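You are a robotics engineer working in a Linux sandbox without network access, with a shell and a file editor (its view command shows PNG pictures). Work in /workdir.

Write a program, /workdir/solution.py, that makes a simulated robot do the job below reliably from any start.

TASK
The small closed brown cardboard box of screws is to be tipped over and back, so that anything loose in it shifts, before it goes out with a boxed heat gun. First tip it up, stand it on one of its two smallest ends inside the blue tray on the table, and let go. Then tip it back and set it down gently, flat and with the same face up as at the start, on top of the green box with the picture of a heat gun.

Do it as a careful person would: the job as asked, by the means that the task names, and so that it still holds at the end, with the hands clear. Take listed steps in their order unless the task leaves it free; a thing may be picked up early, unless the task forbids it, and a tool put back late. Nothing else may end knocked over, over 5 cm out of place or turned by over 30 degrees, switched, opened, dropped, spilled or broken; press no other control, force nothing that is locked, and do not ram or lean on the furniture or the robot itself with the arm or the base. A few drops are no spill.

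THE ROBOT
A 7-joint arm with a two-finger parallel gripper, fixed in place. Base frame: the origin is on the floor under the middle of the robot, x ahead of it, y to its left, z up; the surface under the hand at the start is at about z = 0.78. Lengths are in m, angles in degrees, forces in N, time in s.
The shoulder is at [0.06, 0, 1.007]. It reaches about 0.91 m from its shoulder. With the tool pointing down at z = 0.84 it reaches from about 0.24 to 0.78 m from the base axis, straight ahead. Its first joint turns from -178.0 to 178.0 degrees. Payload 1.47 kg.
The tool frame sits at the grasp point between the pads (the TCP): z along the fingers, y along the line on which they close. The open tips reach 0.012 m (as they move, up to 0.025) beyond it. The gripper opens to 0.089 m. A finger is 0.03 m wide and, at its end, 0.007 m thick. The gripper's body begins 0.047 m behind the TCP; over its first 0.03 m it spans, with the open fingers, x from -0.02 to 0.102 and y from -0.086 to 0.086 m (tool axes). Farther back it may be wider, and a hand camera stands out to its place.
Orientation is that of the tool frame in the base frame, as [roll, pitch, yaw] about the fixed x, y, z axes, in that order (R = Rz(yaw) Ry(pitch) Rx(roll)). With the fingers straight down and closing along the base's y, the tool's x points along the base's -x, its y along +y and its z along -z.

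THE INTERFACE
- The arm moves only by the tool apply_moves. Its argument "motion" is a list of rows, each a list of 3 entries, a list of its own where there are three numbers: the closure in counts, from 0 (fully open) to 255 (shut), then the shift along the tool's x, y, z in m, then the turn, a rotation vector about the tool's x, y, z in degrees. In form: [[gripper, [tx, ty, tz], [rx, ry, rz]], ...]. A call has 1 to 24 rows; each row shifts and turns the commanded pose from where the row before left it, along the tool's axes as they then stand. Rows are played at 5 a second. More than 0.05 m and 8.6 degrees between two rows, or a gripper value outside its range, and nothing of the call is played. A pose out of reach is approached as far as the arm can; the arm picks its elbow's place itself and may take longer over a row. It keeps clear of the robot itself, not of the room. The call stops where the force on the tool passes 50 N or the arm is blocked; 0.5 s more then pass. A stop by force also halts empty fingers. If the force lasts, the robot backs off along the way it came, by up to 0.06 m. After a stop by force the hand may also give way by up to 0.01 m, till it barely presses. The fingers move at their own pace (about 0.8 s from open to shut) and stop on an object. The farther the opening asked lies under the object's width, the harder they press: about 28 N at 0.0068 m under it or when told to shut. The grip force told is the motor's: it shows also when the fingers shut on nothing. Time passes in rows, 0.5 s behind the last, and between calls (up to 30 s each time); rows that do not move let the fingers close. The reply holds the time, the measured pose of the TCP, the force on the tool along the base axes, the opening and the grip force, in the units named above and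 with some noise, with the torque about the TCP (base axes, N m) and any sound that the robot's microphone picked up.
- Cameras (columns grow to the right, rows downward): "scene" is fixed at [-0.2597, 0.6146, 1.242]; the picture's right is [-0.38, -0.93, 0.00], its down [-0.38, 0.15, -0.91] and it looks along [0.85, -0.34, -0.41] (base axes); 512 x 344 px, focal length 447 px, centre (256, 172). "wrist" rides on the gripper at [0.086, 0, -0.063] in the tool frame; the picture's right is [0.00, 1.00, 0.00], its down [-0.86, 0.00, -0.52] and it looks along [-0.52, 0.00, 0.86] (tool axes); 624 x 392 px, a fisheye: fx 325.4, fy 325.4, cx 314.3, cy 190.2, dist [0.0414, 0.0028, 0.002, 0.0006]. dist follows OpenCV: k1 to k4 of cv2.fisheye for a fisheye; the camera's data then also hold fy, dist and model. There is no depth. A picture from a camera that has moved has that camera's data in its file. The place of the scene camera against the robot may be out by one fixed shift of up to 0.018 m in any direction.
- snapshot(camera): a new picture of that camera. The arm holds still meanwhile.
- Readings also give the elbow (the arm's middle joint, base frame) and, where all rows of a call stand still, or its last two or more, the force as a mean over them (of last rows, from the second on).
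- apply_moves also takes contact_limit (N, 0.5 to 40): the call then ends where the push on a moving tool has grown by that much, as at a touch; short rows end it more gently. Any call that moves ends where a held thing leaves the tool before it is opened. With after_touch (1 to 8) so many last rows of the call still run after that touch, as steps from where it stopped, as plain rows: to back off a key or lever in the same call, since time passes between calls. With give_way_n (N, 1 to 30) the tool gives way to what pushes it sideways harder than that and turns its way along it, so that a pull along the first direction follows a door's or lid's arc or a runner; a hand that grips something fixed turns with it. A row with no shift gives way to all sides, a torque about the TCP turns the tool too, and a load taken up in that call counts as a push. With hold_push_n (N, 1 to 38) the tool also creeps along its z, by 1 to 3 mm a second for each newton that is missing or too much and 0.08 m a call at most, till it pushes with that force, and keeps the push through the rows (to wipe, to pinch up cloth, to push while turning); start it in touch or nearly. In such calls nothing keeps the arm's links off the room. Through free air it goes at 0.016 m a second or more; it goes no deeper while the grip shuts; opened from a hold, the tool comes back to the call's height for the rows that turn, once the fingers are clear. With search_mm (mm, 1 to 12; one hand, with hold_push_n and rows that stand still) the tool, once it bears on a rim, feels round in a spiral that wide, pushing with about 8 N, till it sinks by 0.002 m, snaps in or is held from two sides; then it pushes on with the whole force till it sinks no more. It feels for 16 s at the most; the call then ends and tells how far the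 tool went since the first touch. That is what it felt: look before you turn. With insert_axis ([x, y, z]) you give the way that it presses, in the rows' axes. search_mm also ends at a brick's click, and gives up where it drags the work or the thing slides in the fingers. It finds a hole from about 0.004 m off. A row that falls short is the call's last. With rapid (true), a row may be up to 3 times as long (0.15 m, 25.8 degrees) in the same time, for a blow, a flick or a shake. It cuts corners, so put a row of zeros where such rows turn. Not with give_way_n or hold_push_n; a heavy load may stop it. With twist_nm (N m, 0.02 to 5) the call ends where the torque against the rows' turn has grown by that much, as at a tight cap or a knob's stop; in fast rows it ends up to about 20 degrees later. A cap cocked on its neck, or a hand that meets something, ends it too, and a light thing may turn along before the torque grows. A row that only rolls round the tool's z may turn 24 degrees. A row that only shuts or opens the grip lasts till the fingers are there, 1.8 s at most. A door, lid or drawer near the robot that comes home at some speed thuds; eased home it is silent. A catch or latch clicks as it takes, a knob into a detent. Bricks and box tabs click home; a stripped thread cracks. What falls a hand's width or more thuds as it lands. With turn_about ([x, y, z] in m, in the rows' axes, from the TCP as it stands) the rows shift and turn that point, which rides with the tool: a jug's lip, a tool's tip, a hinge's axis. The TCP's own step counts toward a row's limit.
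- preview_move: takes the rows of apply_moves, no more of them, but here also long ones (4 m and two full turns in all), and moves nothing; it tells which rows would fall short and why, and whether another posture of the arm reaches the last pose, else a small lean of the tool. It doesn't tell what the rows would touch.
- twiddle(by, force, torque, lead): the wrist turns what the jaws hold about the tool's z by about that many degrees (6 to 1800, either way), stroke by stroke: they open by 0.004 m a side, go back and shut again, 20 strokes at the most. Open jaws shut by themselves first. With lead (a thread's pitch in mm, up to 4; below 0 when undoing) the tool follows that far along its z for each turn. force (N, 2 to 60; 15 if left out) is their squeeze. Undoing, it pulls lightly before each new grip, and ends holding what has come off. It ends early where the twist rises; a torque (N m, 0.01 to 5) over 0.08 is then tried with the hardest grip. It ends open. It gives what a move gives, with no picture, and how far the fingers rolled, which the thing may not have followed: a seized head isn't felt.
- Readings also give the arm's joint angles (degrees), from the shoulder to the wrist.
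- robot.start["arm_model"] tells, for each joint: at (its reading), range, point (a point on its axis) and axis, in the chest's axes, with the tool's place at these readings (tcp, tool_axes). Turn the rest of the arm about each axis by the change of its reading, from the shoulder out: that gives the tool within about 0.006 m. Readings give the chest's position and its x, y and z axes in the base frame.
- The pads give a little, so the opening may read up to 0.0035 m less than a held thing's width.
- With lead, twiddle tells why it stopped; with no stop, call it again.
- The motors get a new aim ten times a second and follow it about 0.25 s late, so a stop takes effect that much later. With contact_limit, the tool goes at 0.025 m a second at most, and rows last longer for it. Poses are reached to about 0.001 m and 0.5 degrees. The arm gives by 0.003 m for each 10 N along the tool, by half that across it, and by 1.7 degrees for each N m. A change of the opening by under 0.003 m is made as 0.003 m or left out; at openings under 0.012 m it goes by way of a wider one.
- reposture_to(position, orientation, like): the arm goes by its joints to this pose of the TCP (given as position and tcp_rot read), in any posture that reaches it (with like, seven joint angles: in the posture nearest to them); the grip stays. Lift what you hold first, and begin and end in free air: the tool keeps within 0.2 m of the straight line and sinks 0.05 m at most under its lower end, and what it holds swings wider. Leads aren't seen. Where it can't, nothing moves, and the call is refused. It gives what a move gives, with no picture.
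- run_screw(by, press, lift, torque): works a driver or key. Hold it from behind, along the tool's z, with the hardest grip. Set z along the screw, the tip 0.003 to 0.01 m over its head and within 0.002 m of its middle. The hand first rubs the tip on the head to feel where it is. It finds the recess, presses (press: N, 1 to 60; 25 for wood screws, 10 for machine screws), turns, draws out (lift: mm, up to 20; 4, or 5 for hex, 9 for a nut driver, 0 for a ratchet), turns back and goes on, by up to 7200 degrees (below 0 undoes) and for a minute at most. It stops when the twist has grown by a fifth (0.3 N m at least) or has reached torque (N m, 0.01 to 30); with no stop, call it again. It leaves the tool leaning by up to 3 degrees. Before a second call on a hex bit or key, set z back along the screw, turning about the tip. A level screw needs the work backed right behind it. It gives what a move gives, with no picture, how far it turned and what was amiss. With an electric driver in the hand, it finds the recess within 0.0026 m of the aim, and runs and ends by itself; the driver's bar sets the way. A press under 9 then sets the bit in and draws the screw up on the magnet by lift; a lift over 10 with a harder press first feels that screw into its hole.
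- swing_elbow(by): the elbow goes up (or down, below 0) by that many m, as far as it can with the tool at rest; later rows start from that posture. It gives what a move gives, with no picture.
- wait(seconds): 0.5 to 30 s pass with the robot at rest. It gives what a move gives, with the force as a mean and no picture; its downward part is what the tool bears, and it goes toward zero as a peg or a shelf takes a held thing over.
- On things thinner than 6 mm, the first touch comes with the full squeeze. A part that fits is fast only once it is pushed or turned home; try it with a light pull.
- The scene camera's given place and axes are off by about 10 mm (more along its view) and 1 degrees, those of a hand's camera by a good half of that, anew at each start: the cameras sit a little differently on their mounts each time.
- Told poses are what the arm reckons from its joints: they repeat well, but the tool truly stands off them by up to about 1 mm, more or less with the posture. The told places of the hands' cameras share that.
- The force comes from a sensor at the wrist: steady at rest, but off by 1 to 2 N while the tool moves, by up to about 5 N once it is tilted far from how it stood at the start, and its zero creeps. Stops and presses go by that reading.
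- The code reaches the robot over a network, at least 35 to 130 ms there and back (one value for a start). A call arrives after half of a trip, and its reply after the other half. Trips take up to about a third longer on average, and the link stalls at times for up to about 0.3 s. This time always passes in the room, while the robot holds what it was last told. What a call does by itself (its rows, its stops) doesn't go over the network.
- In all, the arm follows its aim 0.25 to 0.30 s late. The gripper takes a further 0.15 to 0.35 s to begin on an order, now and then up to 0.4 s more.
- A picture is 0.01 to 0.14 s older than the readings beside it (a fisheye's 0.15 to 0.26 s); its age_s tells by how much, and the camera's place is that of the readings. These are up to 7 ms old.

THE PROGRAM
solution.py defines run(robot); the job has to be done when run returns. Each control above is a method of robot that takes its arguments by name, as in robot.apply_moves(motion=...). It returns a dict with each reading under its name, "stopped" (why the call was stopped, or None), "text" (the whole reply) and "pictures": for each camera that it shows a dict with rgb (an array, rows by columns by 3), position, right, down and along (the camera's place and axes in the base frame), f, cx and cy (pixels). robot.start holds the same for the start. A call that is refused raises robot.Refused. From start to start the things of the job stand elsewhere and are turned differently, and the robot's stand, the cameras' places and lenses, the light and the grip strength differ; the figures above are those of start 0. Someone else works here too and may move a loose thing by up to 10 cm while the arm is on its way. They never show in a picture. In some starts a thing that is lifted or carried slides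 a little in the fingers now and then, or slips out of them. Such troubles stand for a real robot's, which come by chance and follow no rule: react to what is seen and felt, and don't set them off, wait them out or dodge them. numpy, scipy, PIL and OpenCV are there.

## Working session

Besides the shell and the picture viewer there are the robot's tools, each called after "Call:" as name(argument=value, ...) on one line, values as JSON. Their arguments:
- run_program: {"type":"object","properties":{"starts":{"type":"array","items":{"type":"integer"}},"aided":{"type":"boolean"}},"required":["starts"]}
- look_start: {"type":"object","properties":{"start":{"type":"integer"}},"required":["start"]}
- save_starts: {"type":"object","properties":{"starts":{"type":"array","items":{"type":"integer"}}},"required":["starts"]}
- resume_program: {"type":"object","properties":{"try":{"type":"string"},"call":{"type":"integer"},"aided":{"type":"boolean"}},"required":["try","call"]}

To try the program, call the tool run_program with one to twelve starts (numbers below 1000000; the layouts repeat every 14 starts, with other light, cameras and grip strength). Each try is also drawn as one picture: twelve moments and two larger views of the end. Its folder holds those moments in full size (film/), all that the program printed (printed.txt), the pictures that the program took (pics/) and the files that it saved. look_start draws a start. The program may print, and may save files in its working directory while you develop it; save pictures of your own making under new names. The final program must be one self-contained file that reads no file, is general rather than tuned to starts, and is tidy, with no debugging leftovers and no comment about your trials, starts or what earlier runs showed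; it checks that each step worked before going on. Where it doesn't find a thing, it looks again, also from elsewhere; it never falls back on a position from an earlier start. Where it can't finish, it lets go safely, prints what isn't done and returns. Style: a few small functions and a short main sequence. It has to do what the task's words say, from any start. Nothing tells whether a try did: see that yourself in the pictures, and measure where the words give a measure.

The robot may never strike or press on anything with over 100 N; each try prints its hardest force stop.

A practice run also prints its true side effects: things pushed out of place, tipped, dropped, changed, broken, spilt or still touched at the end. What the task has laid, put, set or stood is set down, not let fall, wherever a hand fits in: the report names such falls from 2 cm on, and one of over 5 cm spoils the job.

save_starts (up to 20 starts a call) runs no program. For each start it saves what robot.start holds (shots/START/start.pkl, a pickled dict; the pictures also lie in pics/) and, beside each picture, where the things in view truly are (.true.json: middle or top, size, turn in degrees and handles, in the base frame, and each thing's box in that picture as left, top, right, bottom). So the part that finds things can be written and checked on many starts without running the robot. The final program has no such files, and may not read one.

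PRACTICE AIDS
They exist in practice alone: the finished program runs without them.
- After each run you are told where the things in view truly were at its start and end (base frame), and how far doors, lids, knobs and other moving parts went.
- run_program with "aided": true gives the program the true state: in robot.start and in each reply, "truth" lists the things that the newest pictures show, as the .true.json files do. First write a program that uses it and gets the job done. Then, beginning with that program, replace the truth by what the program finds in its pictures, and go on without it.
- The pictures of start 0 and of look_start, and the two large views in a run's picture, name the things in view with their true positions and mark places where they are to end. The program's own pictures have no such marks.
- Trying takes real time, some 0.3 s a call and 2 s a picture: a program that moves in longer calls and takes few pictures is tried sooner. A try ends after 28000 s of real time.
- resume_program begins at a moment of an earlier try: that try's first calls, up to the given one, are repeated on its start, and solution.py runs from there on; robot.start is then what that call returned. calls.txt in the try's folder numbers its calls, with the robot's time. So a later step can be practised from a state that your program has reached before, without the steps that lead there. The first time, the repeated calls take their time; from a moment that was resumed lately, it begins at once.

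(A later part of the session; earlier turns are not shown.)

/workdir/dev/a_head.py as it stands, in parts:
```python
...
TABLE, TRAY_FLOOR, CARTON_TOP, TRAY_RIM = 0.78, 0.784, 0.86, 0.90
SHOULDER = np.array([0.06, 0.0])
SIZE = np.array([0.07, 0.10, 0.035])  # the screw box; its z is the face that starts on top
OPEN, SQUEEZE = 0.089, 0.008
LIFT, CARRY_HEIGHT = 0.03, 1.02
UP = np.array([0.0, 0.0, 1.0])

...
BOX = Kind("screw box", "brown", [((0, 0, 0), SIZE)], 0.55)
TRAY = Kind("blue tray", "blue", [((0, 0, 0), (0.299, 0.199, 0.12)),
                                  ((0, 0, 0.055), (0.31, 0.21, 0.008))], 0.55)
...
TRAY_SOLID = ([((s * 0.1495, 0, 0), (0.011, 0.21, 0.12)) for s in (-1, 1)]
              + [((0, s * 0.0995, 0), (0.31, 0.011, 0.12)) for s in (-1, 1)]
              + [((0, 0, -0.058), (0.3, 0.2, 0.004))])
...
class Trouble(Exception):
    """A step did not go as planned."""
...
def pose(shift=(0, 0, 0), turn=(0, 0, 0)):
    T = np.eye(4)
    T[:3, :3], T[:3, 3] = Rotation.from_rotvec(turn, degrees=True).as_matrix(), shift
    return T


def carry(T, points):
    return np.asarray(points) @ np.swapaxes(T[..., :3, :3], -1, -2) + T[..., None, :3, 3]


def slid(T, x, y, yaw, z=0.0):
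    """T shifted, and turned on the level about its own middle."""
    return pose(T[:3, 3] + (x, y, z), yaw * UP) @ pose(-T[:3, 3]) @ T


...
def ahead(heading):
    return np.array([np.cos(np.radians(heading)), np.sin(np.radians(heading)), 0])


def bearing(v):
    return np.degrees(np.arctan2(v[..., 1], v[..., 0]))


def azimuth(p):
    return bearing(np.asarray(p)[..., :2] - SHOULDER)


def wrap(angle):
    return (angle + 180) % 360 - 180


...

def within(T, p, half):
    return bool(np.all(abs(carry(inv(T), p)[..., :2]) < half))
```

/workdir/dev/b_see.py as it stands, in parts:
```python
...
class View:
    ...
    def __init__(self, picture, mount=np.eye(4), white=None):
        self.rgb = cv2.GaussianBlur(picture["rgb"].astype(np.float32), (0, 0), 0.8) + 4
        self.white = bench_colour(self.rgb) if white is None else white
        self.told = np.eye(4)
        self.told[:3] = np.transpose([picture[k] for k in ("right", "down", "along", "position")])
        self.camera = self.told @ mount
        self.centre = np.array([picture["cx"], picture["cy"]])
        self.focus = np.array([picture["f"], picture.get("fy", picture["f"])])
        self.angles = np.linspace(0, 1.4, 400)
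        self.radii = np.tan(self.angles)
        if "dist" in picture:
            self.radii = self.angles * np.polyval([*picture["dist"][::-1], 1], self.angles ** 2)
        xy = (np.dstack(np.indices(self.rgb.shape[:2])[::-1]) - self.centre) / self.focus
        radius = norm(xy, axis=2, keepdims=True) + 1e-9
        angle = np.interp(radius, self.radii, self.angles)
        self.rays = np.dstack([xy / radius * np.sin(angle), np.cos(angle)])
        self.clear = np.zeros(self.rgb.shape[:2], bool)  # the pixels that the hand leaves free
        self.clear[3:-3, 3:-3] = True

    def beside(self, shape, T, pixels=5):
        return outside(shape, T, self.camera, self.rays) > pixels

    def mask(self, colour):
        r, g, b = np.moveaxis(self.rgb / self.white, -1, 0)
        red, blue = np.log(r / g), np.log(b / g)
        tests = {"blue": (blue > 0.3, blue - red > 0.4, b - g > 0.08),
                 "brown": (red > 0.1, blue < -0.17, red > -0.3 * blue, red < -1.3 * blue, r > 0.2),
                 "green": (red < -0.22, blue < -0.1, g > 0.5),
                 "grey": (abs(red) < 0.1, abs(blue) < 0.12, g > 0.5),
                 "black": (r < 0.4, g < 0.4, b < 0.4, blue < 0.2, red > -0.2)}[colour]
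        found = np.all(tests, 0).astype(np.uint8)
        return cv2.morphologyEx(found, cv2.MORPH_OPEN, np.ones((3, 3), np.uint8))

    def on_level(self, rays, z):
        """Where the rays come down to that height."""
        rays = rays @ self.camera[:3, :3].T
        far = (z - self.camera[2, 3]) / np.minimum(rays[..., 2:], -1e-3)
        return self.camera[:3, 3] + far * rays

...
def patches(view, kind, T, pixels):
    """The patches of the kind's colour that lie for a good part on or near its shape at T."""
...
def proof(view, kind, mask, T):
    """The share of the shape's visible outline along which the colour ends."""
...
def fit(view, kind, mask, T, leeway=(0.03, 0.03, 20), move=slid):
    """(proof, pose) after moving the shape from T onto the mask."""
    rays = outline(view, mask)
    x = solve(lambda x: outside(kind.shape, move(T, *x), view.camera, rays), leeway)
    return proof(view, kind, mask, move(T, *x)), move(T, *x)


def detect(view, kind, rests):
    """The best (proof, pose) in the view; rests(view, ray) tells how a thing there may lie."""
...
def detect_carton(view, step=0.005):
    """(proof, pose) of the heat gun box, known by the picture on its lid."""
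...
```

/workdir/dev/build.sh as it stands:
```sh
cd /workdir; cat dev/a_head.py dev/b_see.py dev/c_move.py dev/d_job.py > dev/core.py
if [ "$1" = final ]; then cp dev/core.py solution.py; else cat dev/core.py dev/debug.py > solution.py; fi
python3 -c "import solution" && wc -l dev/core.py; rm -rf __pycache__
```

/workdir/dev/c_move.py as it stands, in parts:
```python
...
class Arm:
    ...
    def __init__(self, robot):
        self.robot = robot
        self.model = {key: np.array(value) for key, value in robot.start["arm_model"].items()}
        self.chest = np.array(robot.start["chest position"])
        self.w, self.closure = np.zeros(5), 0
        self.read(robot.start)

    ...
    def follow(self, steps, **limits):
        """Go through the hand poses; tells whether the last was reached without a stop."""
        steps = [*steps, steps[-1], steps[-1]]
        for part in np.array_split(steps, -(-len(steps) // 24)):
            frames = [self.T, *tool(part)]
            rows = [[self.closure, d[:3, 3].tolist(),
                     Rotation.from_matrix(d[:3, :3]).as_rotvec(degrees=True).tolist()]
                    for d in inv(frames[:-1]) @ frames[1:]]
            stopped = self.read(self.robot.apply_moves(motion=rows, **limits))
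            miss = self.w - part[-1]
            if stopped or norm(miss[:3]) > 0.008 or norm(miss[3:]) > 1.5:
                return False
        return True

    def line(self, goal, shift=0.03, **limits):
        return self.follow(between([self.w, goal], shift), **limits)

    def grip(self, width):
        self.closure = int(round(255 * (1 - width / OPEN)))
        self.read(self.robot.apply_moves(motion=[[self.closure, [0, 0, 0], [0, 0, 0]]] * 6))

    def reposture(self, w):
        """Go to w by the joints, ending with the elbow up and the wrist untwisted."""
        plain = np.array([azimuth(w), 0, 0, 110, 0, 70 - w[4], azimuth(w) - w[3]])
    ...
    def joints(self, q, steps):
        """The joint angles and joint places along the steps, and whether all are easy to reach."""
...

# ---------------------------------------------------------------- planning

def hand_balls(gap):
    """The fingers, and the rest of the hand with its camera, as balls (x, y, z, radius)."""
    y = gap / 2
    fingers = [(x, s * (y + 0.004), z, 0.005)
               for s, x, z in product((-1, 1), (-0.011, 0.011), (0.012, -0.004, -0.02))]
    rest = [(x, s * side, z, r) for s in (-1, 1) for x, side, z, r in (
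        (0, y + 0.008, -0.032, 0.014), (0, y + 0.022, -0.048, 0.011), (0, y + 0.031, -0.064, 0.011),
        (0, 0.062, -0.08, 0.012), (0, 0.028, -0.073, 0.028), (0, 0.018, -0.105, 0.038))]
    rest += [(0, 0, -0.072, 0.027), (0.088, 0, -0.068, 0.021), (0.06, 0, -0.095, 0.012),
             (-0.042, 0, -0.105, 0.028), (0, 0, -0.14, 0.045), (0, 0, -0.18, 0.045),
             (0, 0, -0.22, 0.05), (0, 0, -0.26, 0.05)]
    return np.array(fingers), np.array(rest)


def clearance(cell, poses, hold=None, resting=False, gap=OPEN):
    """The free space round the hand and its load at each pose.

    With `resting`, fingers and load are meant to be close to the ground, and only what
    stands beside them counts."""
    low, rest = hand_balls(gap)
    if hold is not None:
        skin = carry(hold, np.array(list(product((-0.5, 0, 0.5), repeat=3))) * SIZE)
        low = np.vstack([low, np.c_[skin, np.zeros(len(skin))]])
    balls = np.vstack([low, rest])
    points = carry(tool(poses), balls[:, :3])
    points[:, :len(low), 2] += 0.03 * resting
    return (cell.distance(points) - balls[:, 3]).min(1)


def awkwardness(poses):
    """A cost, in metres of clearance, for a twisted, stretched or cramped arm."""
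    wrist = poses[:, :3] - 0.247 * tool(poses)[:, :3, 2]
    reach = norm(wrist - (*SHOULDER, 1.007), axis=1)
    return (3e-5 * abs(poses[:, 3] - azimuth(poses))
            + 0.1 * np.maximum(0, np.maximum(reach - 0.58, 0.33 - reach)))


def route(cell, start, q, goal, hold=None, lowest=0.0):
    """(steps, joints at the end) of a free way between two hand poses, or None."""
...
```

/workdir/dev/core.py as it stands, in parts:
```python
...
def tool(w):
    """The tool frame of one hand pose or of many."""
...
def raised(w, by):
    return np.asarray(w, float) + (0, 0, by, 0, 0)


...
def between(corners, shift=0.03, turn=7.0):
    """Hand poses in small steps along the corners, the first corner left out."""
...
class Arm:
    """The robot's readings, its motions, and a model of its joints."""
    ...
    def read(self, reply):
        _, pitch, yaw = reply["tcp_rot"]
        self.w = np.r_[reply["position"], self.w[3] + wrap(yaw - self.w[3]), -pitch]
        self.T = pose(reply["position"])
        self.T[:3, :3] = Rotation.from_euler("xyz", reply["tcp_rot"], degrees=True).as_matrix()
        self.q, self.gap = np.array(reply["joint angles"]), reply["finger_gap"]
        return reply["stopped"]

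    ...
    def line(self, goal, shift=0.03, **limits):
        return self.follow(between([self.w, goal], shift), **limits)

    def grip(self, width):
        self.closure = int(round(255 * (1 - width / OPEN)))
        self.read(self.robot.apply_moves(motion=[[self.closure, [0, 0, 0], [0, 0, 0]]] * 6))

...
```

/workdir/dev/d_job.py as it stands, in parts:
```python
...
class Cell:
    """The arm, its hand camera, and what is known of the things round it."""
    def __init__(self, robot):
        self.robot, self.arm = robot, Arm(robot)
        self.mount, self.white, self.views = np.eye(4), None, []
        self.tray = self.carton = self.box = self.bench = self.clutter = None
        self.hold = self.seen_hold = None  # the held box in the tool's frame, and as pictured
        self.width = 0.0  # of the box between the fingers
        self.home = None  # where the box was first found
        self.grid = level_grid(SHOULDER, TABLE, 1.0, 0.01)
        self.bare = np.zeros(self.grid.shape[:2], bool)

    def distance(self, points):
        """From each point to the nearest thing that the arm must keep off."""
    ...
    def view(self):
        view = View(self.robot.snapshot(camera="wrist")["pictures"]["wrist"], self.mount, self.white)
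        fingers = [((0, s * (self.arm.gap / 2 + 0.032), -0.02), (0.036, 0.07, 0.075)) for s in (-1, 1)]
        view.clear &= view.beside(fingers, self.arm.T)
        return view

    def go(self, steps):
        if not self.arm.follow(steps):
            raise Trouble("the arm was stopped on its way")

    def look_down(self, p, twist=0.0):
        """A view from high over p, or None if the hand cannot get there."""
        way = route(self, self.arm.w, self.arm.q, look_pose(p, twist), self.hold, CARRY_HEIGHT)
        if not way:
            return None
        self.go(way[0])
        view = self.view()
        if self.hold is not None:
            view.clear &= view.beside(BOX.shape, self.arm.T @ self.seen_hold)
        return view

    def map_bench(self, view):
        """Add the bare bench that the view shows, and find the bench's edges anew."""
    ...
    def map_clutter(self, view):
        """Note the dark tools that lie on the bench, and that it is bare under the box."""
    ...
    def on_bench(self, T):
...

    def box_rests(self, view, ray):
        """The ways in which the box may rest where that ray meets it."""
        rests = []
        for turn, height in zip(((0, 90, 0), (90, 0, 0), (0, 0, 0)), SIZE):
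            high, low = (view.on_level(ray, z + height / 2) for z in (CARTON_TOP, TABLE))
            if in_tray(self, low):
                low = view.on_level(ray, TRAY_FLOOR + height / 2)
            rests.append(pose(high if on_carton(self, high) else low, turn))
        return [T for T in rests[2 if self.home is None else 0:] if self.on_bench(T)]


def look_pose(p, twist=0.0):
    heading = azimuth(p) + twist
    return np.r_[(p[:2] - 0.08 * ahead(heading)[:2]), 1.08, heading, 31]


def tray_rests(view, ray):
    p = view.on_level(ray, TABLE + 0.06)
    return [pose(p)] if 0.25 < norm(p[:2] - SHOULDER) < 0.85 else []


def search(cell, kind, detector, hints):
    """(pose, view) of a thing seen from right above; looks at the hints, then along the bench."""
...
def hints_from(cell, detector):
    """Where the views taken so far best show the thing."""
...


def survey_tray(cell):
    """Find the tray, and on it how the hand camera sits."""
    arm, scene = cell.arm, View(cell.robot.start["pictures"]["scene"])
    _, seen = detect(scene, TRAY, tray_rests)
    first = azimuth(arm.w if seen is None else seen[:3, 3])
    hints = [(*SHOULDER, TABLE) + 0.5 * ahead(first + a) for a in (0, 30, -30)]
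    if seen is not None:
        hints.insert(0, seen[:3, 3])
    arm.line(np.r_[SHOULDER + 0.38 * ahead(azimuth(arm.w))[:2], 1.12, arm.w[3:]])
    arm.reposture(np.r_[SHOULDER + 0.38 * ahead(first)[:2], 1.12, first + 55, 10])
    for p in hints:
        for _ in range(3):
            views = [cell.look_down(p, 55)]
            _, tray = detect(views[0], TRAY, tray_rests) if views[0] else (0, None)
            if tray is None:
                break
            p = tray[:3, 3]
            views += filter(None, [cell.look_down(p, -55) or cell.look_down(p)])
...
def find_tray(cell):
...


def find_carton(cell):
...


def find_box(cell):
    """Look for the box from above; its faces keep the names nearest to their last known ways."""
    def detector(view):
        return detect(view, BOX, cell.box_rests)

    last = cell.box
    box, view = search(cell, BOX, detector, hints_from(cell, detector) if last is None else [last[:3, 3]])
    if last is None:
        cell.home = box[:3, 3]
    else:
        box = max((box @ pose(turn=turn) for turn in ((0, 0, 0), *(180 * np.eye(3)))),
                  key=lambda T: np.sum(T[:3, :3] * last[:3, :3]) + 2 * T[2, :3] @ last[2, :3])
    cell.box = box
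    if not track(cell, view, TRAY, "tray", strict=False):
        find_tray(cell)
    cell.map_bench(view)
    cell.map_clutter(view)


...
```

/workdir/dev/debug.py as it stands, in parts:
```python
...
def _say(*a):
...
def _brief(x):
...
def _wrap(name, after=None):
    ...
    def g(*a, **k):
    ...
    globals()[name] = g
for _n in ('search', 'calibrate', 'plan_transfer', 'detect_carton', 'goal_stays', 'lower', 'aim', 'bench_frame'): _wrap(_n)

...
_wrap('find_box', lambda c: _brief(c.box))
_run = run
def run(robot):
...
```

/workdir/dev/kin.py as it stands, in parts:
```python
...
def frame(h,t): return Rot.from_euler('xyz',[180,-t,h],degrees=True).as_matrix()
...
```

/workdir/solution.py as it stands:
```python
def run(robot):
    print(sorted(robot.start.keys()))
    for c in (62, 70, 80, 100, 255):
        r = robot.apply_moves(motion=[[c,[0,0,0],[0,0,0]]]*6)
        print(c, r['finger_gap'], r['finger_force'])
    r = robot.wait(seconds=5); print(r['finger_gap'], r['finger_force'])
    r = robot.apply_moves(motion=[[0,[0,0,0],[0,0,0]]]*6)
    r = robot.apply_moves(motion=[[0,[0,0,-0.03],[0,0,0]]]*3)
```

```bash
cd /workdir && cat dev/core.py > solution.py && cat >> solution.py <<'E'
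def run(robot):
    arm = Arm(robot)
    def show(n, r=None):
        r = r or robot.wait(seconds=0.5); arm.read(r)
        print(n, arm.w.round(4), r['contact_force'], r['finger_gap'], (r['stopped'] or '')[:60], [(t['name'][:5], t.get('centre') or t.get('top'), t['yaw'], t.get('tilt')) for t in r['truth'] if 'screw' in t['name'] or t.get('centre',[0,0])[1]>0.3 and 'tray' in t['name']])
    robot.snapshot(camera='wrist')
    show('start')
    arm.grip(0.03)
    w = np.array([0.209, 0.446, 0.819 + 0.024, 76, 7.5])
    arm.line(raised(w, 0.12)); show('over')
    arm.line(raised(w, 0.02), contact_limit=5); show('near')
    arm.line(raised(w, -0.015), 0.0015, contact_limit=3); show('touch')
    goal = arm.w + (0.027, -0.034, 0, -25, 0)
    steps = between([arm.w, goal], 0.004, 2.5)
    frames = [arm.T, *tool(steps)]
    rows = [[arm.closure, d[:3, 3].tolist(), Rotation.from_matrix(d[:3, :3]).as_rotvec(degrees=True).tolist()] for d in inv(frames[:-1]) @ frames[1:]]
    r = robot.apply_moves(motion=rows, hold_push_n=4); show('dragged', r); print(r['text'][-200:])
    arm.line(raised(arm.w, 0.12)); robot.snapshot(camera='wrist'); show('up')
E
```

```text
(no output)
```

Call:
resume_program(try="008_start7", call=116, aided=true)

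```text
start 7: the program ran to its end; ended at 244 s after 13 calls; force stops 0; side effects: none; picture: runs/010_start7/film.png
truly, at the start (base frame, m): small screw box middle [0.088, 0.591, 0.797], turned -135.0 degrees; sample heat gun box middle [0.491, 0.202, 0.82], turned -135.0 degrees; parts tray middle [0.228, 0.414, 0.84], turned -107.0 degrees
truly, at the end (base frame, m): small screw box middle [0.227, 0.419, 0.801], turned 149.0 degrees; parts tray top [0.228, 0.414, 0.784], turned -107.0 degrees; sample heat gun box middle [0.491, 0.202, 0.82], turned -135.0 degrees; parts tray middle [0.228, 0.414, 0.84], turned -107.0 degrees
truly, parts that move: heat gun switch slides from 0 (shut) to 16 (open) mm: 0 at the start, 0 to 0 on the way, 0 at the end
start [ 0.1764  0.3746  1.0807 72.8    31.    ] [0.0, 0.0, -0.2] 0.0888  [('small', [0.201, 0.448, 0.801], 170.0, 180), ('parts', [0.228, 0.414, 0.84], -107.0, 0)]
over [ 0.2091  0.4458  0.963  76.1     7.7   ] [0.1, 0.0, -0.2] 0.03  [('small', [0.201, 0.448, 0.801], 170.0, 180), ('parts', [0.228, 0.414, 0.84], -107.0, 0)]
near [ 0.2082  0.4448  0.8624 76.2     7.3   ] [-0.4, 0.2, 0.0] 0.03  [('small', [0.201, 0.448, 0.801], 170.0, 180), ('parts', [0.228, 0.414, 0.84], -107.0, 0)]
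touch [ 0.209   0.446   0.8458 75.7     7.3   ] [-0.2, 0.0, 0.4] 0.03  [('small', [0.201, 0.448, 0.801], 170.0, 180), ('parts', [0.228, 0.414, 0.84], -107.0, 0)]
dragged [ 0.2363  0.4126  0.8456 50.8     7.2   ] [-0.1, 0.6, 4.7] 0.03  [('small', [0.228, 0.42, 0.801], 149.0, 180), ('parts', [0.228, 0.414, 0.84], -107.0, 0)]
0.057, 1.2969]
joints allow a turn about the tool's z of: [150.0, -200.0]
chest position: [-0.0, -0.0002, 1.0071]
chest axes: [[1.0, 0.0, 0.0], [0.0, 1.0, 0.0001], [0.0, -0.0001, 1.0]]
stops so far: 1
up [ 0.2356  0.4122  0.9633 50.8     7.2   ] [-0.1, 0.1, -0.1] 0.03  [('small', [0.227, 0.419, 0.801], 149.0, 180), ('parts', [0.228, 0.414, 0.84], -107.0, 0)]
```

```bash
cd /workdir && mkdir -p dev/old1 && cp dev/[a-d]_*.py dev/old1/ && python3 - <<'E'
p='dev/a_head.py'; s=open(p).read()
s=s.replace('''OPEN, SQUEEZE = 0.089, 0.008
LIFT, CARRY_HEIGHT = 0.03, 1.02
''','''OPEN, SQUEEZE, DRAG_GAP = 0.089, 0.011, 0.03
LIFT, CARRY_HEIGHT, LOOK_HEIGHT = 0.02, 0.955, 1.08
''')
s=s.replace('''def within(T, p, half):
    return bool(np.all(abs(carry(inv(T), p)[..., :2]) < half))
''','''def within(T, p, half):
    return bool(np.all(abs(carry(inv(T), p)[..., :2]) < half))


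def upward(box):
    """The box's own axis that points up."""
    axis = np.argmax(abs(box[2, :3]))
    return np.eye(3)[axis] * np.sign(box[2, axis])


def extent(axis):
    return np.abs(axis) @ SIZE
''')
open(p,'w').write(s)

p='dev/b_see.py'; s=open(p).read()
s=s.replace('''        self.clear[3:-3, 3:-3] = True
''','''        self.clear[3:-3, 3:-3] = True
        self.on_tray = np.zeros_like(self.clear)  # where the tray is the background
''')
s=s.replace('''        found = np.all(tests, 0).astype(np.uint8)
        return cv2.morphologyEx(found, cv2.MORPH_OPEN, np.ones((3, 3), np.uint8))
''','''        found = np.all(tests, 0)
        if colour == "brown":  # the tray's shade takes the colour out of cardboard
            found |= self.on_tray & (blue - red < 0.25)
        return cv2.morphologyEx(np.uint8(found), cv2.MORPH_OPEN, np.ones((3, 3), np.uint8))
''')
open(p,'w').write(s)

p='dev/c_move.py'; s=open(p).read()
s=s[:s.index('# ---------------------------------------------------------------- planning')]
s=s.replace('''        self.w, self.closure = np.zeros(5), 0
''','''        self.w = self.behind = np.zeros(5)  # the hand's pose, and that shortly before a stop
        self.closure = 0
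''')
s=s.replace('''            frames = [self.T, *tool(part)]
''','''            frames, way = [self.T, *tool(part)], np.array([self.w, *part])
''')
s=s.replace('''            miss = self.w - part[-1]
            if stopped or norm(miss[:3]) > 0.008 or norm(miss[3:]) > 1.5:
''','''            miss = norm((way - self.w) / (0.008, 0.008, 0.008, 1.5, 1.5), axis=1)
            self.behind = way[max(0, np.argmin(miss) - 2)]
            if stopped or miss[-1] > 1:
''')
s+='''# ---------------------------------------------------------------- planning

def hand_balls(gap):
    """The fingers (first twelve), knuckles, body and camera as balls (x, y, z, radius)."""
    y = gap / 2
    fingers = [(x, s * (y + 0.004), z, 0.005)
               for s, x, z in product((-1, 1), (-0.011, 0.011), (0.012, -0.004, -0.02))]
    sides = [(0, s * side, z, r) for s in (-1, 1) for side, z, r in (
        (y + 0.008, -0.032, 0.014), (y + 0.022, -0.048, 0.011), (y + 0.031, -0.064, 0.011),
        (0.062, -0.08, 0.012), (0.028, -0.073, 0.028), (0.018, -0.105, 0.038))]
    return np.array(fingers + sides + [
        (0, 0, -0.072, 0.027), (0.088, 0, -0.068, 0.021), (0.06, 0, -0.095, 0.012),
        (-0.042, 0, -0.105, 0.028), (0, 0, -0.14, 0.045), (0, 0, -0.18, 0.045),
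        (0, 0, -0.22, 0.05), (0, 0, -0.26, 0.05)])


def clearance(cell, poses, hold=None, ground=0.0, gap=OPEN):
    """The free space round the hand and round its load at each pose.

    Fingers and load may come close to the given ground: only what stands on it counts."""
    frames, balls = tool(poses), hand_balls(gap)
    hand = carry(frames, balls[:, :3])
    hand[:, :12, 2] = np.maximum(hand[:, :12, 2], ground + 0.03)
    free = [(cell.distance(hand) - balls[:, 3]).min(1)]
    if hold is not None:
        load = carry(frames @ hold, np.array(list(product((-0.5, 0, 0.5), repeat=3))) * SIZE)
        load[..., 2] = np.maximum(load[..., 2], ground + 0.03)
        free.append(cell.distance(load).min(1))
    return np.transpose(free)


def ease(cell, poses, least, *how):
    """A score for free space and an untwisted, unstrained arm; -inf under the least space."""
    free = clearance(cell, poses, *how).min(1)
    wrist = poses[:, :3] - 0.247 * tool(poses)[:, :3, 2]
    stretch = norm(wrist - (*SHOULDER, 1.007), axis=1)
    return (np.where(free < least, -np.inf, np.minimum(free, 0.025))
            - 3e-5 * abs(poses[:, 3] - azimuth(poses))
            - 0.1 * np.maximum(0, np.maximum(stretch - 0.58, 0.33 - stretch)))


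def ranked(scores):
    return [i for i in np.argsort(-scores) if np.isfinite(scores[i])]


def check_way(cell, q, corners, margin, *how):
    """The way as (corners, joints at its end), if the arm can go it with the margin kept.

    Where the way's ends have less room than the margin, that much will do."""
    free = clearance(cell, np.array([corners[0], *between(corners, 0.012, 4)]), *how)
    if np.any(free < np.minimum(margin, np.minimum(free[0], np.maximum(free[-1], 0.004)) - 0.003)):
        return None
    angles, places, easy = cell.arm.joints(q, between(corners))
    if easy and cell.distance(np.linspace(places[:, 3], places[:, 5], 6)).min() > 0.065:
        return Way(np.array(corners), angles[-1])
    return None


def first(ways):
    return next(filter(None, ways), None)


def route(cell, start, q, goal, hold=None, lowest=0.0):
    """The lowest free way between two hand poses, or None."""
    def over(w, z):
        return raised(w, max(0, z - w[2]))

    heights = sorted({max(z, lowest) for z in (0, CARRY_HEIGHT, 1.01, 1.07)})
    return first(check_way(cell, q, [start, over(start, z * a), over(goal, z * b), goal], 0.015, hold)
                 for z, (a, b) in product(heights, ((1, 1), (1, 0), (0, 1))))


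def hover(cell, w):
    """The pose over w at which the fingers are clear of the box and of the tray's rim."""
    return raised(w, max(0.07, TRAY_RIM + 0.04 - w[2]) if place_at(cell, w[:3]) is IN_TRAY else 0.07)


def reach(cell, w, gap):
    """The empty hand's way to over w, with the joints that it then has down at w, or None."""
    way = route(cell, cell.arm.w, cell.arm.q, hover(cell, w))
    down = way and check_way(cell, way.q, [hover(cell, w), w], 0, None, place_at(cell, w[:3]).height, gap)
    return down and Way(way.corners, down.q)


def lifts(w, tilt):
    """Corners from a resting pose up to carrying height and tilt; the lowest tipping first."""
    for half_way in dict.fromkeys(np.linspace(tilt, w[4], 7 if abs(tilt - w[4]) > 10 else 1)):
        corners = np.array([raised(w, LIFT)] * 4)
        corners[1:, 4] = half_way, half_way, tilt
        corners[2:, 2] = max(CARRY_HEIGHT, w[2] + LIFT)
        yield corners


def plan_lift(cell, w, q, hold, grasp):
    ground = place_at(cell, w[:3]).height
    return first(check_way(cell, q, corners, 0.008, hold, ground, grasp.width)
                 for corners in lifts(w, grasp.carry_tilt))


def grasps(up, goal):
    """The ways to hold a box that has `up` upwards, so that it can be set down as the goal asks."""
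    found = []
    for front, tilt in product(np.vstack([np.eye(3), -np.eye(3)]), np.arange(-60, 61, 7.5)):
        width = extent(np.cross(front, up))
        for new_tilt, new_up in ((tilt, up), (tilt - 90, -front), (tilt + 90, front)):
            if 0 < width < OPEN and abs(new_tilt) <= 60 and tuple(new_up) in goal.ups:
                spot = np.zeros(3)
                for axis, lean in {tuple(up): tilt, tuple(new_up): new_tilt}.items():
                    half, lean = extent(axis) / 2, np.radians(lean)
                    fingertips = 0.018 * np.cos(lean) + 0.015 * abs(np.sin(lean)) + 0.005
                    spot += np.array(axis) * max(half - 0.022, fingertips - half)
                carry_tilt = tilt if extent(up) <= extent(new_up) else new_tilt
                cost = 1e-4 * abs(tilt + new_tilt - 15) + 0.002 * (carry_tilt < 0)
                found.append(Grasp(front, spot, tilt, carry_tilt, new_up, width, cost))
    return found


def opening(grasp):
    return min(OPEN, grasp.width + 0.02)


def grasp_poses(boxes, grasp):
    p = carry(boxes, grasp.spot)[:, 0]
    twist = wrap(bearing(boxes[:, :3, :3] @ grasp.front) - azimuth(p))
    return np.c_[p, azimuth(p) + twist, np.full(len(p), grasp.tilt)]


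def grasp_ease(cell, boxes, grasp, least):
    ground = place_at(cell, boxes[0, :3, 3]).height
    return ease(cell, grasp_poses(boxes, grasp), least, None, ground, opening(grasp)) - grasp.cost


def ease_of_taking(cell, boxes, goal):
    """How well a box at each of these poses could be taken for the goal."""
    return np.max([grasp_ease(cell, boxes, grasp, 0.004) for grasp in grasps(upward(boxes[0]), goal)], 0)


def set_down_poses(hold, up, spots, heading):
    """The hand poses that rest the held box with `up` upwards on each spot."""
    x, _, z = hold[:3, :3] @ up
    poses = np.zeros((len(spots), 5))
    poses[:, 3:] = heading, np.degrees(np.arctan2(x, -z))
    poses[:, :3] = spots + extent(up) / 2 * UP - (tool(poses) @ hold)[:, :3, 3]
    return poses


def placings(cell, goal, hold, grasp):
    """Hand poses that set the box down at the goal, one for each heading, best first."""
    spots, costs = goal.spots(cell)
    found = []
    for twist in np.arange(-165, 166, 15) if len(spots) else []:
        poses = set_down_poses(hold, grasp.up, spots, azimuth(spots.mean(0)) + twist)
        scores = ease(cell, poses, 0.004, hold, goal.height, opening(grasp)) - costs
        good = ranked(scores)[:25]
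        if good and goal is IN_TRAY:
            scores[good] += ease_of_taking(cell, tool(poses[good]) @ hold, ON_CARTON)
        found += [(scores[good[i]], poses[good[i]]) for i in ranked(scores[good])[:1]]
    return [w for _, w in sorted(found, key=lambda f: -f[0])]


def plan_set_down(cell, start, q, goal, hold, grasp):
    """(the way to over the goal, the way down from there), or None."""
    for w in placings(cell, goal, hold, grasp)[:10]:
        ways_down = [corners[::-1] for corners in lifts(w, start[4])]
        over = route(cell, start, q, ways_down[0][0], hold)
        down = over and first(check_way(cell, over.q, corners, 0.008, hold, goal.height, grasp.width)
                              for corners in ways_down)
        if down:
            return over, down
    return None


def plan_transfer(cell, box, goal, least):
    """A grasp with which the box can be taken and set down at the goal, or None."""
    choices = grasps(upward(box), goal)
    for i in ranked(np.array([grasp_ease(cell, box[None], grasp, least)[0] for grasp in choices]))[:6]:
        w = grasp_poses(box[None], choices[i])[0]
        hold = inv(tool(w)) @ box
        way = reach(cell, w, opening(choices[i]))
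        lift = way and plan_lift(cell, w, way.q, hold, choices[i])
        if lift and plan_set_down(cell, lift.corners[-1], lift.q, goal, hold, choices[i]):
            return choices[i]
    return None


def plan_press(cell, shift, turn):
    """The way of the fingertips that shift the flat box and then turn it, or None."""
    top = cell.box[:3, 3] + SIZE[2] / 2 * UP
    ways = []
    for twist, tilt in product(range(-150, 151, 30), (0, 15, 30)):
        corners = np.array([[*p, azimuth(top) + twist + yaw, tilt]
                            for p, yaw in ((top, 0), (top + shift, 0), (top + shift, turn))])
        corners[:, :3] -= 0.024 * tool(corners)[:, :3, 2]
        ways.append(corners)
    scores = ease(cell, np.vstack(ways), 0.004, None, top[2], DRAG_GAP).reshape(-1, 3).min(1)
    for i in ranked(scores - 1e-4 * np.array(ways)[:, 0, 4])[:4]:
        way = reach(cell, ways[i][0], DRAG_GAP)
        hold = inv(tool(ways[i][0])) @ cell.box
        if way and check_way(cell, way.q, ways[i], 0.006, hold, top[2] - SIZE[2], DRAG_GAP):
            return way, ways[i]
    return None


def plan_drag(cell, goal):
    """How to draw the flat box to where it is easy to take for the goal, or None."""
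    spots, costs = place_at(cell, cell.box[:3, 3]).spots(cell)
    shifts = (spots - cell.box[:3, 3]) * (1, 1, 0)
    found = []
    for turn in range(-90, 91, 15) if len(spots) else []:
        boxes = np.array([slid(cell.box, 0, 0, turn)] * len(spots))
        boxes[:, :3, 3] += shifts
        scores = ease_of_taking(cell, boxes, goal) - costs - 2e-5 * abs(turn)
        found += [(scores[i], shifts[i], turn, boxes[i]) for i in ranked(scores)[:12:4]]
    for _, shift, turn, box in sorted(found, key=lambda f: -f[0])[:20]:
        press = plan_press(cell, shift, turn)
        if press and plan_transfer(cell, box, goal, 0.004):
            return press
    return None


def tray_spots(cell):
    local = np.array(list(product(np.arange(-0.075, 0.076, 0.015), np.arange(-0.05, 0.051, 0.01),
                                  [TRAY_FLOOR - cell.tray[2, 3]])))
    return carry(cell.tray, local), 0.03 * norm(local[:, :2], axis=1)


def carton_spots(cell):
    local = np.array(list(product((-0.02, 0, 0.02), (-0.015, 0, 0.015), [0.04])))
    return carry(cell.carton, local), 0.1 * norm(local[:, :2], axis=1)


def bench_spots(cell):
    room = cv2.distanceTransform(np.uint8(cell.bare), cv2.DIST_L2, 5)[::2, ::2] * 0.01
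    grid = cell.grid[::2, ::2]
    far = norm(grid[..., :2] - cell.box[:2, 3], axis=2)
    good = (room > 0.06) & (far < 0.22)
    return grid[good], 0.04 * far[good] + 0.1 * np.maximum(0, 0.12 - room[good])


Way = namedtuple("Way", "corners q")
# `front` (to the heading), `spot` (the TCP) and `up` (when set down) are in the box's frame.
Grasp = namedtuple("Grasp", "front spot tilt carry_tilt up width cost")
Place = namedtuple("Place", "height spots ups")
IN_TRAY = Place(TRAY_FLOOR, tray_spots, [(0, 1, 0), (0, -1, 0)])
ON_CARTON = Place(CARTON_TOP, carton_spots, [(0, 0, 1)])
ON_BENCH = Place(TABLE, bench_spots, [])


def place_at(cell, p):
    if within(cell.tray, p, (0.15, 0.1)):
        return IN_TRAY
    return ON_CARTON if within(cell.carton, p, (0.135, 0.11)) else ON_BENCH


'''
open(p,'w').write(s)

p='dev/d_job.py'; s=open(p).read()
s=s[:s.index('def find_box')]
s=s.replace('''        self.hold = self.seen_hold = None  # the held box in the tool's frame, and as pictured
        self.width = 0.0  # of the box between the fingers
        self.home = None  # where the box was first found
''','''        self.grasp = None  # while the box is held
        self.hold = self.seen_hold = None  # the held box in the tool's frame, and as pictured
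''')
s=s.replace('''        view.clear &= view.beside(fingers, self.arm.T)
        return view

    def go(self, steps):
        if not self.arm.follow(steps):
            raise Trouble("the arm was stopped on its way")
''','''        view.clear &= view.beside(fingers, self.arm.T)
        if self.tray is not None:
            on_tray = cv2.erode(np.uint8(~view.beside(TRAY_SOLID, self.tray, 1)), np.ones((21, 21)))
            view.on_tray = (on_tray > 0) & view.beside(fingers, self.arm.T, 2)
        return view

    def holds_box(self):
        return self.grasp is not None and self.arm.gap > self.grasp.width - 0.006

    def try_to_go(self, corners, shift=0.03, turn=7.0, **limits):
        arrived = self.arm.follow(between([self.arm.w, *corners], shift, turn), **limits)
        if self.grasp and not self.holds_box():
            raise Trouble("the screw box slipped out of the fingers")
        return arrived

    def go(self, corners, *steps, **limits):
        if not self.try_to_go(corners, *steps, **limits):
            raise Trouble("the arm was stopped on its way")
''')
s=s.replace('''        way = route(self, self.arm.w, self.arm.q, look_pose(p, twist), self.hold, CARRY_HEIGHT)
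        if not way:
            return None
        self.go(way[0])
''','''        heading = azimuth(p) + twist
        w = np.r_[p[:2] - 0.08 * ahead(heading)[:2], LOOK_HEIGHT, heading, 31]
        way = route(self, self.arm.w, self.arm.q, w, self.hold, 1.01)
        if not way:
            return None
        self.go(way.corners)
''')
a=s.index('            high, low = (view.on_level'); b=s.index('def tray_rests')
s=s[:a]+'''            for place in (ON_CARTON, IN_TRAY, ON_BENCH):
                T = pose(view.on_level(ray, place.height + height / 2), turn)
                if place_at(self, T[:3, 3]) is place and self.on_bench(T):
                    rests.append(T)
        return [T for T in rests if self.box is not None or upward(T)[2]]


'''+s[b:]
s=s.replace("arm.line(np.r_[SHOULDER + 0.38 * ahead(azimuth(arm.w))[:2], 1.12, arm.w[3:]])","cell.try_to_go([np.r_[SHOULDER + 0.38 * ahead(azimuth(arm.w))[:2], 1.12, arm.w[3:]]])")
s=s.replace("first = azimuth(arm.w if","towards = azimuth(arm.w if").replace("ahead(first + a)","ahead(towards + a)").replace("ahead(first)[:2], 1.12, first + 55","ahead(towards)[:2], 1.12, towards + 55")
s+='''def find_box(cell, fell=False):
    """Look for the box from above, and note what lies round it."""
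    def detector(view):
        return detect(view, BOX, cell.box_rests)

    last = cell.box
    box, view = search(cell, BOX, detector, hints_from(cell, detector) if last is None else [last[:3, 3]])
    cell.box = box if last is None else name_faces(box, last, fell)
    mask = patches(view, TRAY, cell.tray, 10)
    if mask.sum() > 1500 and proof(view, TRAY, mask, cell.tray) < 0.5:
        find_tray(cell)
    cell.map_bench(view)
    cell.map_clutter(view)


def name_faces(box, last, fell):
    """Top and bottom look alike: name the faces by how far a fallen box has rolled from `last`."""
    roll = np.cross(UP, box[:3, 3] - last[:3, 3])
    roll *= min(90 / 0.06, 150 / (norm(roll) + 1e-6))
    toppled = extent(upward(box)) != extent(upward(last))
    likely = (pose(turn=roll * (fell or toppled)) @ last)[:3, :3]
    return max((box @ pose(turn=turn) for turn in ((0, 0, 0), *(180 * np.eye(3)))),
               key=lambda T: np.sum(T[:3, :3] * likely) + 2 * T[2, :3] @ likely[2])


def track(view, kind, old):
    """The thing's pose refined by the view, or None if it is no longer about there."""
    score, new = fit(view, kind, patches(view, kind, old, 10), old, (0.03, 0.03, 20, 0.001))
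    new[2, 3] = old[2, 3]
    same = norm(new[:3, 3] - old[:3, 3]) < 0.015 and np.trace(inv(new) @ old) > 3.97
    return new if score > kind.proof and same else None


def box_stays(cell):
    seen = track(cell.view(), BOX, cell.box)
    if seen is not None:
        cell.box = seen
    return seen is not None


def goal_stays(cell, goal, view):
    """Whether the view shows the tray or the heat gun box still in its place."""
    if goal is ON_CARTON:
        score, seen = detect_carton(view)
        return score > 0.4 and norm(seen[:2, 3] - cell.carton[:2, 3]) < 0.02
    return goal is ON_BENCH or track(view, TRAY, cell.tray) is not None


# ---------------------------------------------------------------- handling

def aim(cell, grasp):
    """The grasp pose after a fresh look at the box."""
    if not box_stays(cell):
        raise Trouble("the screw box is not where it was")
    w = grasp_poses(cell.box[None], grasp)[0]
    w[3] = cell.arm.w[3] + wrap(w[3] - cell.arm.w[3])
    return w


def pick(cell, grasp):
    """Take the box, tip it flat if it stands, and lift it to carrying height."""
    arm = cell.arm
    arm.grip(opening(grasp))
    cell.go(reach(cell, grasp_poses(cell.box[None], grasp)[0], opening(grasp)).corners)
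    w = aim(cell, grasp)
    cell.go([hover(cell, w)])
    cell.go([w], contact_limit=6)
    cell.go([aim(cell, grasp)], contact_limit=6)
    arm.grip(grasp.width - SQUEEZE)
    if abs(arm.gap - grasp.width) > 0.005:
        raise Trouble("the fingers did not close on the screw box")
    view = cell.view()
    _, seen = fit(view, BOX, patches(view, BOX, cell.box, 30), cell.box, (0.005, 0.005, 2, 0.005))
    cell.grasp, cell.hold, cell.seen_hold = grasp, inv(arm.T) @ cell.box, inv(arm.T) @ seen
    lift = plan_lift(cell, arm.w, arm.q, cell.hold, grasp)
    if not lift:
        release(cell)
        raise Trouble("there is no room to lift the screw box")
    cell.go(lift.corners, 0.02, 5)


def check_hold(cell, view):
    """Measure how the box has slid in the fingers, and take it out of the view's free pixels."""
    def slip(T, x, z, pitch=0.0):
        return hand @ pose((x, 0, z), (0, pitch, 0)) @ inv(hand) @ T

    hand = cell.arm.T
    old = hand @ cell.seen_hold
    for leeway in ((0.005, 0.005), (0.005, 0.005, 5)):
        score, new = fit(view, BOX, patches(view, BOX, old, 30), old, leeway, slip)
        if score > BOX.proof:
            cell.hold = inv(hand) @ new @ inv(old) @ hand @ cell.hold
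            cell.seen_hold = inv(hand) @ new
            break
    view.clear &= view.beside(BOX.shape, hand @ cell.seen_hold)


def set_down(cell, goal):
    """Carry the box to the goal, lower and tip it, feel for the ground, and let go."""
    arm, up, found_anew = cell.arm, cell.grasp.up, False
    for _ in range(4):
        plan = plan_set_down(cell, arm.w, arm.q, goal, cell.hold, cell.grasp)
        if not plan:
            break
        over, down = plan
        cell.go(over.corners)
        view = cell.view()
        check_hold(cell, view)
        if found_anew or goal_stays(cell, goal, view):
            w = set_down_poses(cell.hold, up, np.array([goal.height * UP]), arm.w[3])[0]
            w[:2] = arm.w[:2]
            if lower(cell, [*down.corners[:-1], raised(w, LIFT)], w):
                return release(cell)
            cell.go([raised(arm.w, down.corners[0, 2] - arm.w[2])])
        (find_tray if goal is IN_TRAY else find_carton)(cell)
        cell.go([np.r_[arm.w[:4], cell.grasp.carry_tilt]])
        found_anew = True
    raise Trouble("the screw box could not be set down")


def lower(cell, corners, w):
    """Feel down along the corners to w; tells whether the box came to rest about there."""
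    if cell.try_to_go(corners, 0.01, 5, contact_limit=8):
        touched = not cell.try_to_go([raised(w, -0.012)], 0.0015, contact_limit=2.5)
        return touched and cell.arm.w[2] - w[2] < 0.016
    return False


def release(cell):
    """Open the fingers and raise them clear of the box."""
    arm, grasp = cell.arm, cell.grasp
    if grasp:
        cell.box = (arm.T if cell.holds_box() else tool(arm.behind)) @ cell.hold
    cell.grasp = cell.hold = None
    if grasp or arm.closure < 255 * (1 - DRAG_GAP / OPEN) - 1:
        arm.grip(opening(grasp) if grasp else max(arm.gap, min(OPEN, arm.gap + 0.02)))
    if arm.w[2] < CARRY_HEIGHT + 0.02:
        cell.try_to_go([hover(cell, arm.w)], 0.015)


def settle(cell, goal):
    """Give the box a moment, then see how it rests."""
    up = upward(cell.box)
    turn = Rotation.align_vectors([UP], [cell.box[:3, :3] @ up])[0].as_matrix()
    cell.box[:3, :3], cell.box[2, 3] = turn @ cell.box[:3, :3], goal.height + extent(up) / 2
    cell.arm.read(cell.robot.wait(seconds=1.5))
    if not box_stays(cell):
        find_box(cell)


def drag(cell, way, corners):
    """Draw the flat box along with the fingertips pressed lightly on it."""
    cell.arm.grip(DRAG_GAP)
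    cell.go(way.corners)
    if not box_stays(cell):
        raise Trouble("the screw box is not where it was")
    cell.go([raised(corners[0], 0.016)], contact_limit=5)
    if cell.try_to_go([raised(corners[0], -0.01)], 0.0015, contact_limit=3):
        raise Trouble("the fingertips did not meet the screw box")
    hold = inv(cell.arm.T) @ cell.box
    cell.try_to_go(corners[1:] + (cell.arm.w - corners[0]), 0.008, 4, hold_push_n=4)
    cell.box = cell.arm.T @ hold
    release(cell)
    cell.arm.grip(OPEN)
    find_box(cell)


def let_go(cell):
    """Free the hand, first setting down a box that it still holds; tells whether the box fell."""
    arm, fell = cell.arm, cell.grasp is not None and not cell.holds_box()
    if cell.holds_box():
        as_it_is = cell.grasp._replace(up=upward(arm.T @ cell.hold))
        plan = plan_set_down(cell, arm.w, arm.q, ON_BENCH, cell.hold, as_it_is)
        if plan:
            arm.follow(between(plan[0].corners))
        arm.follow(between([arm.w, raised(arm.w, TABLE - arm.w[2])], 0.003), contact_limit=3)
    release(cell)
    return fell


def advance(cell, goal):
    """One step towards the goal; tells whether the box was set down there."""
    flat = upward(cell.box)[2] != 0
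    least = 0.003 if place_at(cell, cell.box[:3, 3]) is IN_TRAY else 0.01
    targets = [place for place in dict.fromkeys((goal, IN_TRAY)) if grasps(upward(cell.box), place)]
    for target, least in product(targets, (least, 0.002)):
        grasp = plan_transfer(cell, cell.box, target, least)
        if grasp:
            pick(cell, grasp)
            set_down(cell, target)
            settle(cell, target)
            return target is goal
        press = flat and least > 0.002 and plan_drag(cell, target)
        if press:
            drag(cell, *press)
            return False
    raise Trouble("there is no free way to take the screw box")


def bring(cell, goal):
    """Work until the box has been set down at the goal and is seen to rest there as asked."""
    for _ in range(12):
        try:
            if (advance(cell, goal) and place_at(cell, cell.box[:3, 3]) is goal
                    and tuple(upward(cell.box)) in goal.ups):
                return
        except Trouble as trouble:
            print(f"Looking again: {trouble}.")
            find_box(cell, fell=let_go(cell))
    raise Trouble("too many tries went wrong")


def run(robot):
    cell = Cell(robot)
    left = ["standing the screw box in the tray", "laying it on the heat gun box"]
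    try:
        survey_tray(cell)
        find_carton(cell)
        find_box(cell)
        bring(cell, IN_TRAY)
        left.pop(0)
        bring(cell, ON_CARTON)
        cell.try_to_go([raised(cell.arm.w, 0.06)])
        print("Done: the screw box stood on end in the tray and now lies on the heat gun box.")
    except (Trouble, robot.Refused) as trouble:
        let_go(cell)
        print(f"Not done: {' and '.join(left)}; {trouble}.")
'''
open(p,'w').write(s)
p='dev/c_move.py'; s=open(p).read()
s=s.replace('''    def line(self, goal, shift=0.03, **limits):
        return self.follow(between([self.w, goal], shift), **limits)

''','')
s=s.replace('''[(0, 1, 0), (0, -1, 0)])''','''((0, 1, 0), (0, -1, 0)))''').replace("carton_spots, [(0, 0, 1)])","carton_spots, ((0, 0, 1),))").replace("bench_spots, [])","bench_spots, ())")
s=s.replace('''        self.closure = int(round(255 * (1 - width / OPEN)))
        self.read(self.robot.apply_moves(motion=[[self.closure, [0, 0, 0], [0, 0, 0]]] * 6))
''','''        closure = int(round(255 * (1 - width / OPEN)))
        if closure != self.closure:
            self.read(self.robot.apply_moves(motion=[[closure, [0, 0, 0], [0, 0, 0]]] * 6))
        self.closure = closure
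''')
open(p,'w').write(s)

p='dev/debug.py'; s=open(p).read()
s=s.replace("Goal","Place")
a=s.index("for _n in ('search'"); b=s.index("_run = run")
s=s[:a]+'''for _n in ('search', 'calibrate', 'plan_transfer', 'detect_carton', 'goal_stays', 'lower', 'plan_drag', 'let_go'): _wrap(_n)
_wrap('check_hold', lambda c, v: _brief(c.hold))
_wrap('track', lambda v, k, T: 'proof %.2f' % fit(v, k, patches(v, k, T, 10), T, (0.03, 0.03, 20, 0.001))[0])
_wrap('name_faces', lambda b, l, f: 'last %s fell %s' % (_brief(l), f))
_print = print
def print(*a): _say('PRINT', *a); _print(*a)
'''+s[b:]
s=s.replace("    if isinstance(x, Place)","    if isinstance(x, Grasp): return f'G(front{x.front} tilt {x.tilt} carry {x.carry_tilt} up{x.up} w{x.width})'\n    if isinstance(x, Way): return 'way'\n    if isinstance(x, Place)")
open(p,'w').write(s)
E
sh dev/build.sh
```

```text
1039 dev/core.py
```

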